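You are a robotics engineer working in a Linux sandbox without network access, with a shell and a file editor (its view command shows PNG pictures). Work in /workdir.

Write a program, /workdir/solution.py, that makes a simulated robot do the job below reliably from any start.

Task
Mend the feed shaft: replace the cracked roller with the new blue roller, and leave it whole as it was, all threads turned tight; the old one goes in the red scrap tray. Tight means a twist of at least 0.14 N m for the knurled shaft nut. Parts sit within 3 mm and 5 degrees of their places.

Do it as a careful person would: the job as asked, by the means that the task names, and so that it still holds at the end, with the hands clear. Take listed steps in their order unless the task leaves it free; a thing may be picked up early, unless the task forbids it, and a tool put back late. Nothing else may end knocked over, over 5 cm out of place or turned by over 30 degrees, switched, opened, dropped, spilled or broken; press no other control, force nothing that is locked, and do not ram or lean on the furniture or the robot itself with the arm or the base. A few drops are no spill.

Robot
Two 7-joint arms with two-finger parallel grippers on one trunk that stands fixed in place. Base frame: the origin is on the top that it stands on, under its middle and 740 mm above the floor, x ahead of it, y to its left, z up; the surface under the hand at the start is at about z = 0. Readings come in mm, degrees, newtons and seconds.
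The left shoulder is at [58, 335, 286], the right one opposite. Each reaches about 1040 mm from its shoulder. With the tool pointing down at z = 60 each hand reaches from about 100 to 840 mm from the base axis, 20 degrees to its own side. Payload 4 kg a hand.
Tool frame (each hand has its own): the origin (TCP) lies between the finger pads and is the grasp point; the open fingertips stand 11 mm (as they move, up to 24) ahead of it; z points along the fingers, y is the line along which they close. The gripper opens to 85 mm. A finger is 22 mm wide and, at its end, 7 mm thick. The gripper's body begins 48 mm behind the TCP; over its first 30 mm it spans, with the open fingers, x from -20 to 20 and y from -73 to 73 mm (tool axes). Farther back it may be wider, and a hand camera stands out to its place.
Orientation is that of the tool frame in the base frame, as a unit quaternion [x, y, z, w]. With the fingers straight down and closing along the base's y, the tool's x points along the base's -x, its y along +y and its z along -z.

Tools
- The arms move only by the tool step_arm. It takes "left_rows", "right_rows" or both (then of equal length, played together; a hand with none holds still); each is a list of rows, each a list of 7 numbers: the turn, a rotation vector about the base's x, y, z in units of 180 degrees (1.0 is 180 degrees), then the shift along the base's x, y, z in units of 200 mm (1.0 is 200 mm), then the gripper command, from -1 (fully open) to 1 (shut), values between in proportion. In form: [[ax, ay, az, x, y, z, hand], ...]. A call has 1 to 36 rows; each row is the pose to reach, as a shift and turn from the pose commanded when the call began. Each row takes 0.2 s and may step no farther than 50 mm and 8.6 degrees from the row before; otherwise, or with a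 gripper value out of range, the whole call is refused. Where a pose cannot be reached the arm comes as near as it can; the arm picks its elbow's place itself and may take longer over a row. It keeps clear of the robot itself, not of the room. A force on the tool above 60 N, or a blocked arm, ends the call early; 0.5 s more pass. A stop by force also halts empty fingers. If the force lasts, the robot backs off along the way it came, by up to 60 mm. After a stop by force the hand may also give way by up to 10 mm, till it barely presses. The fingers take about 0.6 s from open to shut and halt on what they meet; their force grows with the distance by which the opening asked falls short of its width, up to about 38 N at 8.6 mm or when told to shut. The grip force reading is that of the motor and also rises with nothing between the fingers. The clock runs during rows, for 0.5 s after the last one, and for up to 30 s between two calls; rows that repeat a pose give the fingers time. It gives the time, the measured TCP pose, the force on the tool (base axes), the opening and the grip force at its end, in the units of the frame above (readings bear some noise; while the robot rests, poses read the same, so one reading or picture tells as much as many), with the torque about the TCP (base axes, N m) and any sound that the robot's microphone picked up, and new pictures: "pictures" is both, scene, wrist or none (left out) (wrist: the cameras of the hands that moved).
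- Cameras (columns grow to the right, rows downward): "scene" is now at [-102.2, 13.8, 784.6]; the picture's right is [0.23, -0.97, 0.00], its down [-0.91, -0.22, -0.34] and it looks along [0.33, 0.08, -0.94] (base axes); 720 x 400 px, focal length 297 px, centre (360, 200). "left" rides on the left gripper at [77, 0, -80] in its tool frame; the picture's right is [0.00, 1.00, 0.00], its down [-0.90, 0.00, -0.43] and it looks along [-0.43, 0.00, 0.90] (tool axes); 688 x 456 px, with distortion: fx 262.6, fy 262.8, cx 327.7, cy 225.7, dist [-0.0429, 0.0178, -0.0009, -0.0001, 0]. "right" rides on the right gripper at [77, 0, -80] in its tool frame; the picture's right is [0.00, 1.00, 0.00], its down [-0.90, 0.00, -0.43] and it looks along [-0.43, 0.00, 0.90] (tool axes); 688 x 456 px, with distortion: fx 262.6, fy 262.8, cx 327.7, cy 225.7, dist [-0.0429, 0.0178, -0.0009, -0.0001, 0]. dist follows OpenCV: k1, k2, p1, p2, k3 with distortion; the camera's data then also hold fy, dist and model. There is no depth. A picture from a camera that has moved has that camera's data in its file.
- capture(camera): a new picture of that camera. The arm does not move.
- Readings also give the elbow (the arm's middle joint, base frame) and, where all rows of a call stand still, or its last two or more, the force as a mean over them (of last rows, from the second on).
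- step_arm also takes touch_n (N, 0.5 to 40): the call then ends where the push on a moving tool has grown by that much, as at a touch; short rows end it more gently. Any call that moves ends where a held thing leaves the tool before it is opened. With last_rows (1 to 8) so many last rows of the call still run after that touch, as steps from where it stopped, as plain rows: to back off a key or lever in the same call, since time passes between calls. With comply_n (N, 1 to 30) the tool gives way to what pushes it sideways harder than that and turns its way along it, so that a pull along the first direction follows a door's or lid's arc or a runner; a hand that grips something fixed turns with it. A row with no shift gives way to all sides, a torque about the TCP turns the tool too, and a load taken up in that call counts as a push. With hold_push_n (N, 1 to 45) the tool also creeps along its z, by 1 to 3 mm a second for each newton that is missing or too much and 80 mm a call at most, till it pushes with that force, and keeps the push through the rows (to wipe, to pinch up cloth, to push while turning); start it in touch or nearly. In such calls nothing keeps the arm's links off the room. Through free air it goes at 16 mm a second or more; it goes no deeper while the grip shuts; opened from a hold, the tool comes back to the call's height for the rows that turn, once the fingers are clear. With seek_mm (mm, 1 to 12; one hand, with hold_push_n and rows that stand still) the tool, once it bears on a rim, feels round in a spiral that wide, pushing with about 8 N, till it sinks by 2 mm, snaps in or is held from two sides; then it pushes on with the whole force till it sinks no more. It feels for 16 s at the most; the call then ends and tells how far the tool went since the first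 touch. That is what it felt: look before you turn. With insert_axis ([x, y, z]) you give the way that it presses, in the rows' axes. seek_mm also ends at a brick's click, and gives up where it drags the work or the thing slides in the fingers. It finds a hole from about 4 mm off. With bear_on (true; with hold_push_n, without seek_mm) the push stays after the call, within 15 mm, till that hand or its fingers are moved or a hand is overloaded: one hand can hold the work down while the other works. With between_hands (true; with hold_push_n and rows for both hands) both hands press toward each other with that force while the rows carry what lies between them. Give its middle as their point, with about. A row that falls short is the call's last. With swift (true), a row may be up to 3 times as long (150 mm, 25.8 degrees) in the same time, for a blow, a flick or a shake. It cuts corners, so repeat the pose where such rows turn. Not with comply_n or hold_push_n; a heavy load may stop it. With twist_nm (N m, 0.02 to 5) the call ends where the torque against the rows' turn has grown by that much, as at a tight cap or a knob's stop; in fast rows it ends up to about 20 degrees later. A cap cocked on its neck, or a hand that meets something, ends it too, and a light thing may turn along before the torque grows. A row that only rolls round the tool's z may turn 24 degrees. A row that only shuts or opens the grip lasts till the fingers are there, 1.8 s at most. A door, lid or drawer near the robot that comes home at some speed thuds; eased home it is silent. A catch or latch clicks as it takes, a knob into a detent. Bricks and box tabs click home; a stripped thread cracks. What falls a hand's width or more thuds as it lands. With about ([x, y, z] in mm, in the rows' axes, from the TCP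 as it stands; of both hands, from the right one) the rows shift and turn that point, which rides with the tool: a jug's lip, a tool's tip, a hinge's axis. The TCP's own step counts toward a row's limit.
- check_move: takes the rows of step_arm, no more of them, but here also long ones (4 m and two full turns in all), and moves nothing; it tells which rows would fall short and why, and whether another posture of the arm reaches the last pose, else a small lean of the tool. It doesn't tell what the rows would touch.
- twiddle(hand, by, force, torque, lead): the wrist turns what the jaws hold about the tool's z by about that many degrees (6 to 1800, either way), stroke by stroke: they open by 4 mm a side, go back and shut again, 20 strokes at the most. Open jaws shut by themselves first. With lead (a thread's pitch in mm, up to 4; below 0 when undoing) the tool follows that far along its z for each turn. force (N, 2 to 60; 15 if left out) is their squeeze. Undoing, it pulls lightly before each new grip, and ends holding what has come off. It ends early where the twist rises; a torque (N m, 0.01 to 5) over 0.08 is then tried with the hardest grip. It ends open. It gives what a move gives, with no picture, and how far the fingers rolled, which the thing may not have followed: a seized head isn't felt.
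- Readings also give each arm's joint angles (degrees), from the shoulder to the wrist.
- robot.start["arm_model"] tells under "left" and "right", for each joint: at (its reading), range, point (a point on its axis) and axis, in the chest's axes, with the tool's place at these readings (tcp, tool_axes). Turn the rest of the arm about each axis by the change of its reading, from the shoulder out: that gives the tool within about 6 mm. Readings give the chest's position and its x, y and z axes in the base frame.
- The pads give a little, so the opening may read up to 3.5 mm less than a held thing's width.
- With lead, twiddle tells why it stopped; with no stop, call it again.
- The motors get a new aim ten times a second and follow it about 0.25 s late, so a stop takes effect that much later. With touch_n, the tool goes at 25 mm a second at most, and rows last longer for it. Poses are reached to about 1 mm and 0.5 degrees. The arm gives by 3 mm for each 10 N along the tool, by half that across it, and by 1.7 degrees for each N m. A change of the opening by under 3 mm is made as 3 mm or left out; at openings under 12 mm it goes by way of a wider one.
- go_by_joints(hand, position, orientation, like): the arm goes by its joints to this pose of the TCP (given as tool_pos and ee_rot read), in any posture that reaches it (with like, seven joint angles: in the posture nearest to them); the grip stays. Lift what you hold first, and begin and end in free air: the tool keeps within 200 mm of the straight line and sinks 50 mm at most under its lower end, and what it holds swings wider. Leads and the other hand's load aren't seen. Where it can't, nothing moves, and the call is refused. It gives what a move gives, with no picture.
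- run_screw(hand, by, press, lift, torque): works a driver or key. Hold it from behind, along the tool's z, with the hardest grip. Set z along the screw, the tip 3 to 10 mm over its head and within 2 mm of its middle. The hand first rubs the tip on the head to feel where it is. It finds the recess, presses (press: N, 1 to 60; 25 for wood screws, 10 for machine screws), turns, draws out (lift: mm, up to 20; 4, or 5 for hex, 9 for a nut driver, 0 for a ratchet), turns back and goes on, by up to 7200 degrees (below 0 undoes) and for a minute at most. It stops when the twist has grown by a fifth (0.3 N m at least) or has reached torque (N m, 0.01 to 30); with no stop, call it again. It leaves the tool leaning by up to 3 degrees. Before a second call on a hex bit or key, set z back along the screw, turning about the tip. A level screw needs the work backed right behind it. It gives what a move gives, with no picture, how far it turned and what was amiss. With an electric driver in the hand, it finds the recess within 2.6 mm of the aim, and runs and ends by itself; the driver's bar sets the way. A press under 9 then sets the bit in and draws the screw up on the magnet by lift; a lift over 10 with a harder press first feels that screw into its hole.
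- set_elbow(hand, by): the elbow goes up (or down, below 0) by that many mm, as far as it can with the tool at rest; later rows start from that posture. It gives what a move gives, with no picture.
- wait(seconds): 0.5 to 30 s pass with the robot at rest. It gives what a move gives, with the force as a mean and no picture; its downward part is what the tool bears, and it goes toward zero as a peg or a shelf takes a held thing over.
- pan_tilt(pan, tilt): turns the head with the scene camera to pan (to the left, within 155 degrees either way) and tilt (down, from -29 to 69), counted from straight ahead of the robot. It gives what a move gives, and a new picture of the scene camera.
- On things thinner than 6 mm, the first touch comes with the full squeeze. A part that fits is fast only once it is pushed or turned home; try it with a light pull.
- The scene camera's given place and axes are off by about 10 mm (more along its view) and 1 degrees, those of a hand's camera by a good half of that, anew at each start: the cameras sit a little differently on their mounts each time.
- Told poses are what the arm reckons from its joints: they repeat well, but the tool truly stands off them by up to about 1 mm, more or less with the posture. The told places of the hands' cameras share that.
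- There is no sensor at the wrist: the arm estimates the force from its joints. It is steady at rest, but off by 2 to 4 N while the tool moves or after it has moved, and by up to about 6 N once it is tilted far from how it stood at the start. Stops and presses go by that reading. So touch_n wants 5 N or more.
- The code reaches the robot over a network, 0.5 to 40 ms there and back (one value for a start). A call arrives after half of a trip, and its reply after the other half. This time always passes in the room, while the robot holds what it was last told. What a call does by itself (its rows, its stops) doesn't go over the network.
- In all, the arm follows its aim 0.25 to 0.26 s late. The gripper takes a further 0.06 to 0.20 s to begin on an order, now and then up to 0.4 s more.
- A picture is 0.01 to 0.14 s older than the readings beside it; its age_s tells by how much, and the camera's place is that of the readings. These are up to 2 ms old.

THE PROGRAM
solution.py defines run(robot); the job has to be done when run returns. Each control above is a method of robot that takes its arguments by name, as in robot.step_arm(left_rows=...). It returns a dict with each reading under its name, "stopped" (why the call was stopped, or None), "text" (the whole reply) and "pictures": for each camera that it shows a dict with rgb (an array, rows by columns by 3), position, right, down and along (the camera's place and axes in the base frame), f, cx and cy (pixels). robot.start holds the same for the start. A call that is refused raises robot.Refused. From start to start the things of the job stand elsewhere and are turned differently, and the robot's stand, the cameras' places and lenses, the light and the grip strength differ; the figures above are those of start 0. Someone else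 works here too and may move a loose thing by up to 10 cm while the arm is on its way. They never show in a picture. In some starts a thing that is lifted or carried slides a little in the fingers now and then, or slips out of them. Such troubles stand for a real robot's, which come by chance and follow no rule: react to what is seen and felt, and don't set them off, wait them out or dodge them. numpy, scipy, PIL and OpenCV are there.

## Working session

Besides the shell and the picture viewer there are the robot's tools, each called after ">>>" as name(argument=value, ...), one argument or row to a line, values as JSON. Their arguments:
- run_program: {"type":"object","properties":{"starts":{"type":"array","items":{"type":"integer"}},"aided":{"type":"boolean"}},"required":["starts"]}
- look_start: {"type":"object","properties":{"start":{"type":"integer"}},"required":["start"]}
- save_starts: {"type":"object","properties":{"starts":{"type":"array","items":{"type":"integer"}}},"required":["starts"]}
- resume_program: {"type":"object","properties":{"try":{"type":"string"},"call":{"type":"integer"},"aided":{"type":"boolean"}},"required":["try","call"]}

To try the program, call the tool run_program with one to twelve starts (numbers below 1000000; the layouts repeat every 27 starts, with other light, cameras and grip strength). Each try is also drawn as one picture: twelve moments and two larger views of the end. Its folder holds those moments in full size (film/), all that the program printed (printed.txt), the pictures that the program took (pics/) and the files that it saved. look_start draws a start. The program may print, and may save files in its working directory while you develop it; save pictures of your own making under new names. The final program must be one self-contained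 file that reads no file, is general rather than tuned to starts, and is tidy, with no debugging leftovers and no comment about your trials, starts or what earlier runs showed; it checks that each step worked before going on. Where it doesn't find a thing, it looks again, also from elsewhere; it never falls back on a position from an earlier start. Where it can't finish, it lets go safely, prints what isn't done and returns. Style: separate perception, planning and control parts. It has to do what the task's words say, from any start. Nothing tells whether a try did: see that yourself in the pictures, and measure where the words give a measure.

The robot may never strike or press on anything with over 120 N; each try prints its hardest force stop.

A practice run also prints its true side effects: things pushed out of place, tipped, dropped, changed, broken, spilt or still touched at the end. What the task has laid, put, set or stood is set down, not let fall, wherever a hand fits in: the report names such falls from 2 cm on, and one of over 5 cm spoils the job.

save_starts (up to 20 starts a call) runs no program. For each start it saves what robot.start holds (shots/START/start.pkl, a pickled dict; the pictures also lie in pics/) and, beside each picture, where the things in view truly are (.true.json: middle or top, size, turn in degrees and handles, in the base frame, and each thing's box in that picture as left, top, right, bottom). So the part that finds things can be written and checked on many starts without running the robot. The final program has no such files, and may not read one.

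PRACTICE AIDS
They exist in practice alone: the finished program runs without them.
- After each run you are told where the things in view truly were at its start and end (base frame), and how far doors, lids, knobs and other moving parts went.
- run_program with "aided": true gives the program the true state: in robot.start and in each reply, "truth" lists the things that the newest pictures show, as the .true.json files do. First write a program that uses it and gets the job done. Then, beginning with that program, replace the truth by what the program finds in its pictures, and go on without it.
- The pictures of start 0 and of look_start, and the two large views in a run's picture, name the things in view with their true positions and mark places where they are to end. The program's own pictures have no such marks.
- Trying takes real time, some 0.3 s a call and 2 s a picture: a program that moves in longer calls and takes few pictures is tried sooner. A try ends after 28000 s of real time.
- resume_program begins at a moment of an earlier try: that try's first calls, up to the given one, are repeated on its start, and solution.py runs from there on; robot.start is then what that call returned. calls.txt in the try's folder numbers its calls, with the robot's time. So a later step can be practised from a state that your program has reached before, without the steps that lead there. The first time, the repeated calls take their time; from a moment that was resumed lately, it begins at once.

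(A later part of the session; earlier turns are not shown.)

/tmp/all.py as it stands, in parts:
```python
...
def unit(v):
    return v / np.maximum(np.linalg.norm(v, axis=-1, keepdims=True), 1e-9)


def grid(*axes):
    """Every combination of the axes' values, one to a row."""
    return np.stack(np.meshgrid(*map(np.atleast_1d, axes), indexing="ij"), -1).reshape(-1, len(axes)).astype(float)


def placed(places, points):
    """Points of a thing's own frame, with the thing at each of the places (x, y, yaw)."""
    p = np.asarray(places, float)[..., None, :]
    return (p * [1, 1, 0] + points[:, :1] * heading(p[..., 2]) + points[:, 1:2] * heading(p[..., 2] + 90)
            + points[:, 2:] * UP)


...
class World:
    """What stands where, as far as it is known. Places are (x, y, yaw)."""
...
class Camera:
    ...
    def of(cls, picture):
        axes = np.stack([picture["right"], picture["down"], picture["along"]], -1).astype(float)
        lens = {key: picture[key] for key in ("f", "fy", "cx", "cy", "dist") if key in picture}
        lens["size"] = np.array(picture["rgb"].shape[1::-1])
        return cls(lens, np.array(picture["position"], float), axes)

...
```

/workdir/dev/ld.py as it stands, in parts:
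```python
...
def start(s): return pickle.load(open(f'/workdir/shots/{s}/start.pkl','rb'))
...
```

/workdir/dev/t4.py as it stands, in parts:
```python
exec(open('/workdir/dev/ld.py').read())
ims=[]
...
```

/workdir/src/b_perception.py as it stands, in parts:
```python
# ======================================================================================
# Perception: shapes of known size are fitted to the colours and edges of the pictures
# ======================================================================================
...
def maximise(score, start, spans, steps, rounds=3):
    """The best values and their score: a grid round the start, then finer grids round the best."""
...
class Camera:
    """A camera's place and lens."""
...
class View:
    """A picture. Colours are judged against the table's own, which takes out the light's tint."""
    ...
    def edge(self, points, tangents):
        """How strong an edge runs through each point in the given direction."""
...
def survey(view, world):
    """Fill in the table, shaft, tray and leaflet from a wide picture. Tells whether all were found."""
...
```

View /workdir/pics/m.png

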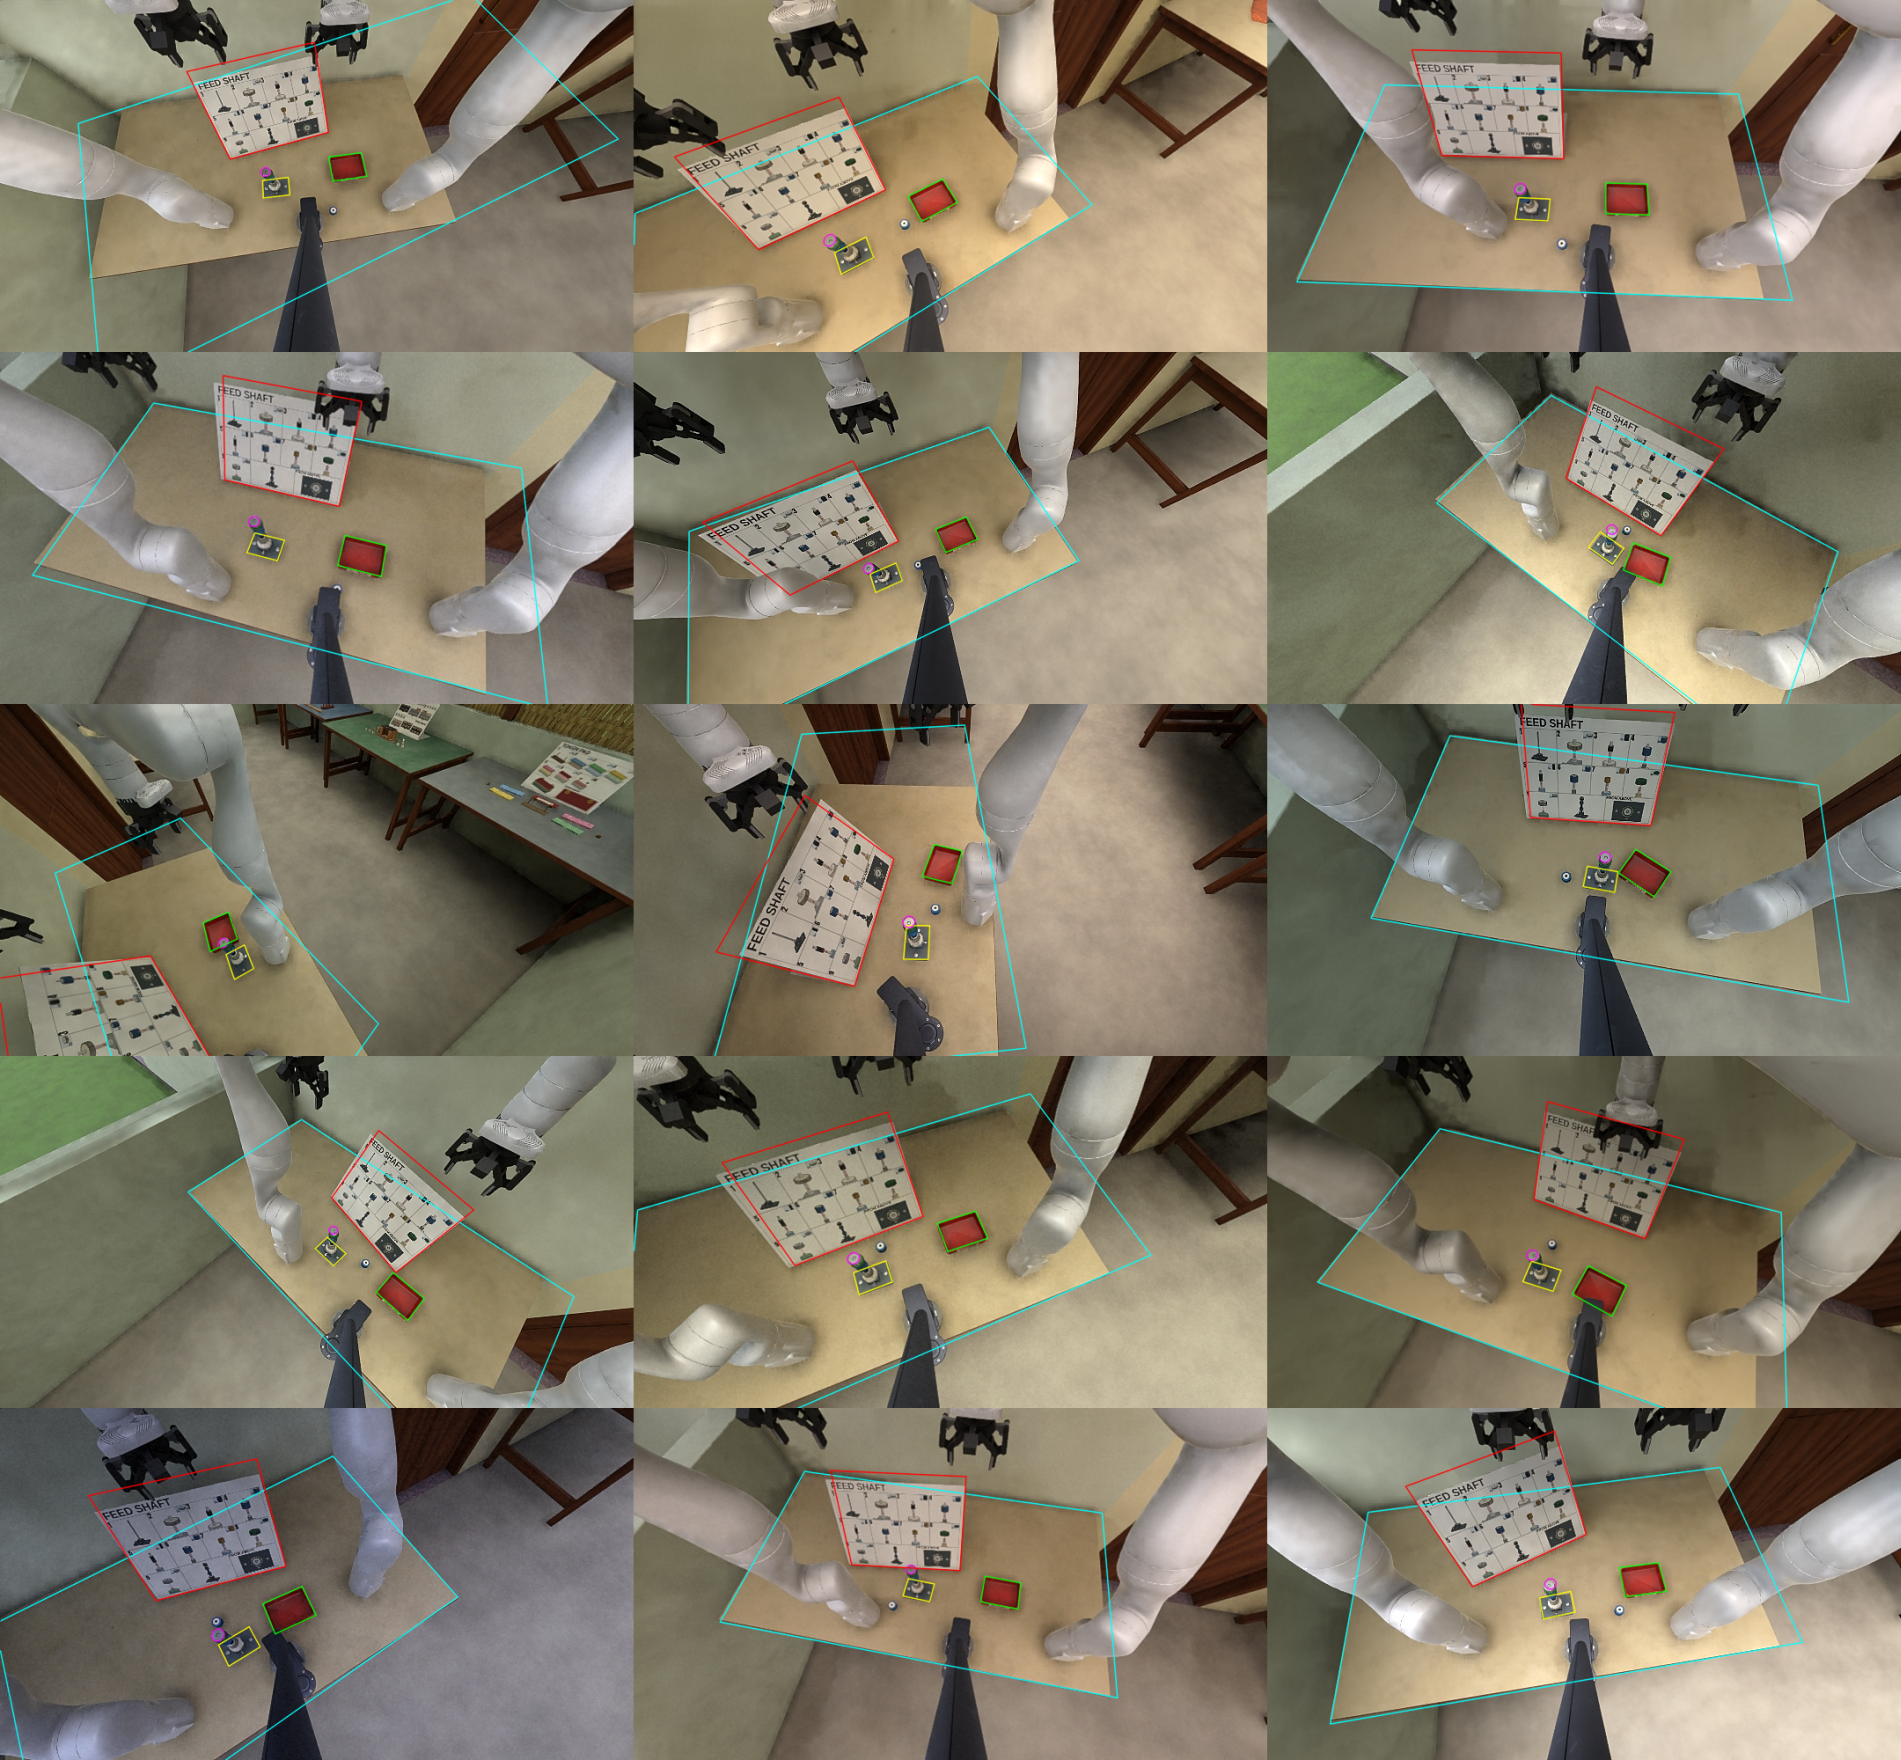

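```bash
cd /workdir; cat > dev/t5.py <<'E'
exec(open('/workdir/dev/ld.py').read())
V=[]
for s in [0,1,2,3,4,5,8,9,11,13,14,17,19,21,22,24,25,26]:
    st=start(s); p=st['pictures']['scene']
    v=View(p,Camera.of(p),grid(np.arange(100,300,10),np.arange(-250,250,10),0)); w=World({}); survey(v,w); V.append((v,w.leaflet))
def sc(v,places,ty,tz):
    a=np.linspace(-200,200,20); f=np.linspace(.05,.95,12)
    top=grid(a,ty,tz); bot=grid(a,-96.5,0); sides=np.vstack([np.stack([f*0+x,-96.5+f*(ty+96.5),f*tz],-1) for x in (-210,210)])
    P=placed(places,np.vstack([top,bot,sides])); T=np.vstack([np.tile([1,0,0],(40,1)),np.tile(unit(np.array([0,ty+96.5,tz])),(24,1))])
    return v.edge(P,placed(places*[0,0,1],T)).mean(-1)
for ty in (20,30,38,46,56,70):
    print(ty,[round(float(np.mean([maximise(lambda p:sc(v,p,ty,tz),pl,[8,8,2],[4,4,1],2)[1] for v,pl in V])),3) for tz in (245,255,265,275)])
E
python3 dev/t5.py
```

```text
20 [0.425, 0.435, 0.425, 0.419]
30 [0.442, 0.434, 0.428, 0.452]
38 [0.441, 0.438, 0.45, 0.463]
46 [0.445, 0.45, 0.475, 0.464]
56 [0.443, 0.473, 0.47, 0.423]
70 [0.466, 0.454, 0.41, 0.389]
```

```bash
cd /workdir && ls -la . src dev && cat src/a_model.py
```

```text
.:
total 48
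drwxr-xr-x  8 agent agent  4096 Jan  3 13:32 .
drwxr-xr-x 22 root  root   4096 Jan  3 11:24 ..
drwxr-xr-x  2 agent agent  4096 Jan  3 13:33 dev
drwxr-xr-x  2 agent agent  4096 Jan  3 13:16 pics
drwxr-xr-x 10 agent agent  4096 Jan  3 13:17 runs
drwxr-xr-x 29 agent agent  4096 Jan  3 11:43 shots
-rw-r--r--  1 agent agent 11618 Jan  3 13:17 solution.py
drwxr-xr-x  2 agent agent  4096 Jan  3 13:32 src
drwxr-xr-x  3 agent agent  4096 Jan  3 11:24 start0
-rw-r--r--  1 agent agent   934 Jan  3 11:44 summ.py

dev:
total 104
drwxr-xr-x 2 agent agent 4096 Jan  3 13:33 .
drwxr-xr-x 8 agent agent 4096 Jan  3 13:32 ..
-rw-r--r-- 1 agent agent 2112 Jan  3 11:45 base.py
-rw-r--r-- 1 agent agent 2406 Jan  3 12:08 base2.py
-rw-r--r-- 1 agent agent   81 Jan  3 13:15 col.py
-rw-r--r-- 1 agent agent 1081 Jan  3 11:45 e1.py
-rw-r--r-- 1 agent agent  877 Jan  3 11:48 e2.py
-rw-r--r-- 1 agent agent  764 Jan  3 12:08 e3.py
-rw-r--r-- 1 agent agent 4479 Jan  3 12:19 e4.py
-rw-r--r-- 1 agent agent 1146 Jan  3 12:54 e5.py
-rw-r--r-- 1 agent agent 5778 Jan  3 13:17 e6.py
-rw-r--r-- 1 agent agent 1808 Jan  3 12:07 feas.py
-rw-r--r-- 1 agent agent 3434 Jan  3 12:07 kin.py
-rw-r--r-- 1 agent agent 1980 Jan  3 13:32 ld.py
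-rw-r--r-- 1 agent agent  296 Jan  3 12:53 mc.py
-rw-r--r-- 1 agent agent  745 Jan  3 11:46 mont.py
-rw-r--r-- 1 agent agent  200 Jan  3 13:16 mount0.npy
-rw-r--r-- 1 agent agent  222 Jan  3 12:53 short.sh
-rw-r--r-- 1 agent agent  783 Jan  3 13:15 t1.py
-rw-r--r-- 1 agent agent 2348 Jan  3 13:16 t2.py
-rw-r--r-- 1 agent agent 1494 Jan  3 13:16 t3.py
-rw-r--r-- 1 agent agent  759 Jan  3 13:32 t4.py
-rw-r--r-- 1 agent agent  849 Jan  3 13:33 t5.py
-rw-r--r-- 1 agent agent 1767 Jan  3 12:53 util.py

src:
total 36
drwxr-xr-x 2 agent agent  4096 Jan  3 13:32 .
drwxr-xr-x 8 agent agent  4096 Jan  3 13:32 ..
-rw-r--r-- 1 agent agent 13281 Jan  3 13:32 a_model.py
-rw-r--r-- 1 agent agent 11637 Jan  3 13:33 b_perception.py
"""Mend the feed shaft: swap the cracked roller for the spare blue one.

The nut is unscrewed, the parts above the cracked roller are stood on the table, the cracked
roller is set in the scrap tray, and the shaft is built up again with the spare in its place.

The file has five parts: model, perception, planning, control and the job itself.
Lengths are in mm and angles in degrees, in the base frame.

A pose of a hand is an array (x, y, z, azimuth, tilt): the place of its grip point, the
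direction in which its camera stands out, and how far its wrist leans that way.
"""
from dataclasses import dataclass
from functools import cached_property
from typing import Optional

import cv2
import numpy as np
from scipy.optimize import least_squares
from scipy.spatial.transform import Rotation

# ======================================================================================
# Model: the things of the job, the robot's shape and reach, and what stands where
# ======================================================================================


@dataclass(frozen=True)
class Part:
    """A ring that sits on the shaft."""
    name: str
    colour: str
    diameter: float
    height: float
    seat: float            # height of its underside when it is in its place
    finger_gap: float      # the fingertips stay this far above its underside
    hub: float = 0.0       # radius of its white hub, if it has one

    @property
    def opening(self):
        """The jaws' opening for coming at it or letting it go."""
        return self.diameter + 14


NUT = Part("shaft nut", "steel", 28, 12, 171, 2.5)
PULLEY = Part("belt pulley", "green", 34, 12, 158, 2.5)
BUSH = Part("brass bush", "brass", 18, 14, 144, 2.5)
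ROLLER = Part("upper roller", "blue", 30, 24, 120, 5, hub=9.8)
SPACER = Part("long spacer", "black", 16, 34, 86, 7)
CRACKED = Part("cracked roller", "grey", 30, 24, 62, 4, hub=9.8)
SPARE = Part("new roller", "blue", 30, 24, 62, 4, hub=9.8)

BORE = 4.2                                  # radius of every part's bore
SHAFT_TOP = 183.0
SHAFT_SHOULDER = 169.0                      # where the threaded end widens to the plain shaft
THREAD_START = 178.5                        # the nut's underside as it rests on the thread
PITCH = 1.25
PLATE = np.array([50.0, 35.0, 8.0])         # half length, half width, height
TRAY = np.array([65.0, 50.0, 30.0])
TRAY_FLOOR = 4.0
LEAFLET = np.array([210.0, 96.5, 265.0])    # it leans back over its whole depth

HANDS = ("left", "right")
GRIP_AHEAD = 16.0                           # from the TCP along the fingers to the grip point
PALM_BEHIND = 48.0
UP = np.array([0.0, 0.0, 1.0])


def wrap(angle):
    return (angle + 180) % 360 - 180


def heading(angle):
    """Level unit vectors in these directions."""
    a = np.radians(angle)
    return np.stack([np.cos(a), np.sin(a), np.zeros_like(a)], -1)


def unit(v):
    return v / np.maximum(np.linalg.norm(v, axis=-1, keepdims=True), 1e-9)


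def grid(*axes):
    """Every combination of the axes' values, one to a row."""
    return np.stack(np.meshgrid(*map(np.atleast_1d, axes), indexing="ij"), -1).reshape(-1, len(axes)).astype(float)


def placed(places, points):
    """Points of a thing's own frame, with the thing at each of the places (x, y, yaw)."""
    p = np.asarray(places, float)[..., None, :]
    return (p * [1, 1, 0] + points[:, :1] * heading(p[..., 2]) + points[:, 1:2] * heading(p[..., 2] + 90)
            + points[:, 2:] * UP)


def local(points, place):
    """Points in the frame of a thing at the place (x, y, yaw)."""
    return (points - [place[0], place[1], 0]) @ np.stack([heading(place[2]), heading(place[2] + 90), UP], -1)


def tool_frames(poses):
    """The TCP and the tool's axes (as columns) at each pose."""
    poses = np.asarray(poses, float)
    out, tilt = heading(poses[..., 3]), np.radians(poses[..., 4:5])
    x = out * np.cos(tilt) - UP * np.sin(tilt)
    z = -out * np.sin(tilt) - UP * np.cos(tilt)
    return poses[..., :3] - GRIP_AHEAD * z, np.stack([x, np.cross(z, x), z], -1)


def fingertip_reach(opening):
    """How far the fingertips stand ahead of the grip point."""
    return np.interp(opening, [0, 28, 34, 42, 60, 85], [24.3, 24, 23.4, 22.4, 19.5, 11]) - GRIP_AHEAD


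def hand_balls(opening):
    """Balls (x, y, z, radius in the tool frame) that cover the wrist, the camera and the fingers."""
    tip, half, knuckle = fingertip_reach(opening) + GRIP_AHEAD, opening / 2, 28 + 0.3 * opening
    balls = [(84, 0, -88, 22), (55, 0, -108, 14), (52, 22, -152, 26), (52, -22, -152, 26), (0, 0, -70, 21),
             (0, 0, -118, 40), (0, 0, -165, 46), (0, 0, -215, 46), (0, 0, -262, 46), (0, 0, -310, 56)]
    finger = [(7, half + 3.5, tip - 4, 4.5), (-7, half + 3.5, tip - 4, 4.5), (0, half + 6, tip - 18, 11),
              (0, half + 11, tip - 36, 14), (0, (half + knuckle) / 2 + 8, tip - 58, 19),
              (0, knuckle, -68, 20), (0, 22, -80, 21)]
    return np.array(balls + [(x, side * y, z, r) for side in (1, -1) for x, y, z, r in finger])


@dataclass
class Hold:
    """How a part sits in the jaws.

    It is upright when the tool has this tilt. The middle of its underside then lies `out`
    from the grip point toward the camera's side, and `below` under it.
    """
    part: Part
    tilt: float
    out: float
    below: float

    @classmethod
    def usual(cls, part, tilt):
        t = np.radians(tilt)
        return cls(part, tilt, 0.0, part.finger_gap + fingertip_reach(part.diameter) * np.cos(t) + 11 * abs(np.sin(t)))

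    def pose(self, xy, z, azimuth):
        """The hand's pose that has the part upright over xy with its underside at z."""
        x, y, _ = np.r_[xy[:2], 0] - self.out * heading(azimuth)
        return np.array([x, y, z + self.below, azimuth, self.tilt])

    def base(self, pose):
        """The middle of the part's underside, with the hand at a pose of the hold's tilt."""
        return pose[:3] + self.out * heading(pose[3]) - self.below * UP


@dataclass
class Rest:
    """Where a loose part is: on what height, and the direction of its axis if it lies on its side."""
    xy: np.ndarray
    floor: float = 0.0
    lying: Optional[float] = None

    def centre(self, part):
        return np.r_[self.xy, self.floor + (part.height if self.lying is None else part.diameter) / 2]

    def axis(self):
        return UP if self.lying is None else heading(self.lying)


class Linkage:
    """An arm's reach, reckoned with its elbow straight up."""

    def __init__(self, start, hand):
        model, chest = start["arm_model"][hand], np.array(start["chest axes"])
        points = start["chest position"] + np.array(list(model["point"]) + [model["tcp"]]) @ chest
        self.shoulder = np.r_[points[0, :2], points[1, 2]]
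        self.upper, self.fore, self.tool = (np.linalg.norm(points[j] - points[j + 2]) for j in (1, 3, 5))
        self.limits = np.abs(model["range"]).max(1)

    def solve(self, poses):
        """The joint angles, the elbow, the wrist, and the room in degrees to the nearest joint limit."""
        tcp, axes = tool_frames(poses)
        wrist = tcp - self.tool * axes[..., 2]
        x, y, z = np.moveaxis(wrist - self.shoulder, -1, 0)
        radius, swing = np.hypot(x, y), np.degrees(np.arctan2(y, x))
        cosine = (radius ** 2 + z ** 2 - self.upper ** 2 - self.fore ** 2) / (2 * self.upper * self.fore)
        bend = np.arccos(np.clip(cosine, -1, 1))
        lean = np.arctan2(radius, z) - np.arctan2(self.fore * np.sin(bend), self.upper + self.fore * np.cos(bend))
        forearm = tool_frames(np.stack([x, y, z, swing, np.degrees(lean + bend)], -1))[1] * [1, -1, -1]
        m = np.swapaxes(forearm, -1, -2) @ axes
        angles = np.degrees(np.stack([np.radians(swing), lean, 0 * lean, bend, np.arctan2(m[..., 1, 2], m[..., 0, 2]),
                                      np.arccos(np.clip(m[..., 2, 2], -1, 1)),
                                      np.arctan2(m[..., 2, 1], m[..., 2, 0])], -1))
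        elbow = self.shoulder + self.upper * (heading(swing) * np.sin(lean)[..., None] + UP * np.cos(lean)[..., None])
        room = np.minimum.reduce([(self.limits - np.abs(angles)).min(-1), angles[..., 3] - 20, (radius - 100) / 4])
        return angles, elbow, wrist, room

    def unwound(self, pose):
        """The same pose, its azimuth counted so that the last joint never has to pass its end."""
        swing = self.solve(pose)[0][0]
        return np.r_[pose[:3], swing + wrap(pose[3] - swing), pose[4]]


def to_post(points, xy, radius, top):
    """Signed distance to an upright cylinder; the next two do the same for a box and a rod."""
    out = np.hypot(points[..., 0] - xy[0], points[..., 1] - xy[1]) - radius
    above = points[..., 2] - top
    return np.hypot(np.maximum(out, 0), np.maximum(above, 0)) + np.minimum(np.maximum(out, above), 0)


def to_box(points, place, size, bottom=-50.0):
    p = local(points, place)
    x, y = np.abs(p[..., 0]) - size[0], np.abs(p[..., 1]) - size[1]
    z = np.maximum(p[..., 2] - size[2], bottom - p[..., 2])
    outside = np.sqrt(np.maximum(x, 0) ** 2 + np.maximum(y, 0) ** 2 + np.maximum(z, 0) ** 2)
    return outside + np.minimum(np.maximum(np.maximum(x, y), z), 0)


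def to_rod(points, a, b, radius):
    a, along = np.asarray(a, float), np.subtract(b, a)
    share = np.clip((points - a) @ along / (along @ along), 0, 1)
    return np.linalg.norm(points - a - share[..., None] * along, axis=-1) - radius


class World:
    """What stands where, as far as it is known. Places are (x, y, yaw)."""

    def __init__(self, linkages):
        self.linkages = linkages
        self.table = self.table_size = self.shaft = self.tray = self.leaflet = None
        self.stack = [CRACKED, SPACER, ROLLER, BUSH, PULLEY, NUT]
        self.loose = {}     # part: Rest
        self.arms = {}      # hand: (elbow, TCP, tool axes, opening)

    def distance(self, points, skip=()):
        """Signed distance to the nearest thing, leaving out the parts, hands or names in `skip`."""
        found = [self._to_mast(points), self._to_leaflet(points), self._to_wall(points)]
        if "tray" not in skip:
            inside = to_box(points, self.tray, [TRAY[0] - 3, TRAY[1] - 3, 500], TRAY_FLOOR - 20)
            found.append(np.maximum(to_box(points, self.tray, TRAY), -inside))
        if "plate" not in skip:
            found.append(to_box(points, self.shaft, PLATE))
        if "shaft" not in skip:
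            found += [to_post(points, self.shaft, 27, 46), to_post(points, self.shaft, 8, SHAFT_TOP)]
            if self.stack:
                found.append(to_post(points, self.shaft, 17, self.stack[-1].seat + self.stack[-1].height))
        for part, rest in self.loose.items():
            if part not in skip:
                radius = part.diameter / 2 if rest.lying is None else np.hypot(part.diameter, part.height) / 2
                found.append(to_post(points, rest.xy, radius, 2 * rest.centre(part)[2] - rest.floor))
        for hand, linkage in self.linkages.items():
            found += [to_post(points, linkage.shoulder, 48, 290),
                      to_rod(points, linkage.shoulder - 36 * UP, linkage.shoulder, 64)]
            if hand not in skip:
                elbow, tcp, axes, _ = self.arms[hand]
                wrist = tcp - linkage.tool * axes[:, 2]
                found += [to_rod(points, linkage.shoulder, elbow, 55), to_rod(points, elbow, wrist, 50),
                          to_rod(points, wrist, tcp - 100 * axes[:, 2], 60),
                          np.linalg.norm(points - tcp - axes @ [15, 0, -60], axis=-1) - 100]
        return np.minimum.reduce(found)

    def inside_table(self, points):
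        """How far within the table's edge the points lie."""
        return (self.table_size - np.abs(local(points, self.table)[..., :2])).min(-1)

    def floor(self, points):
        """The height of what a part would stand on at these points."""
        low = points * [1, 1, 0]
        return np.select([to_box(low, self.tray, TRAY) < 0, to_box(low, self.shaft, PLATE) < 0],
                         [TRAY_FLOOR, PLATE[2]], 0.0)

    def table_points(self, step, edge):
        """A grid over the table's top that keeps `edge` from its rim."""
        x, y = (np.arange(edge - half, half - edge, step) for half in self.table_size)
        return placed(self.table, grid(x, y, 0))

    def in_sight(self, eye, points, skip=()):
        """Whether no known thing stands between the eye and each of the points."""
        rays = eye + np.linspace(0.1, 0.97, 36)[:, None, None] * (points - eye)
        return self.distance(rays, skip).min(0) > 0

    @staticmethod
    def _to_mast(points):
        return np.minimum.reduce([to_post(points, (0, 0), 48, 85), to_box(points, (-20, 0, 0), (102, 32, 114), 86),
                                  to_rod(points, (0, 0, 110), (-115, 0, 650), 22)])

    def _to_leaflet(self, points):
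        p, depth = local(points, self.leaflet), 2 * LEAFLET[1]
        face = (p[..., 2] * depth - (p[..., 1] + LEAFLET[1]) * LEAFLET[2]) / np.hypot(depth, LEAFLET[2])
        return np.maximum(face, to_box(points, self.leaflet, LEAFLET))

    def _to_wall(self, points):
        """A wall may stand at the table's edge behind the leaflet."""
        return self.table_size[1] - 20 - local(points, self.table)[..., 1]
```

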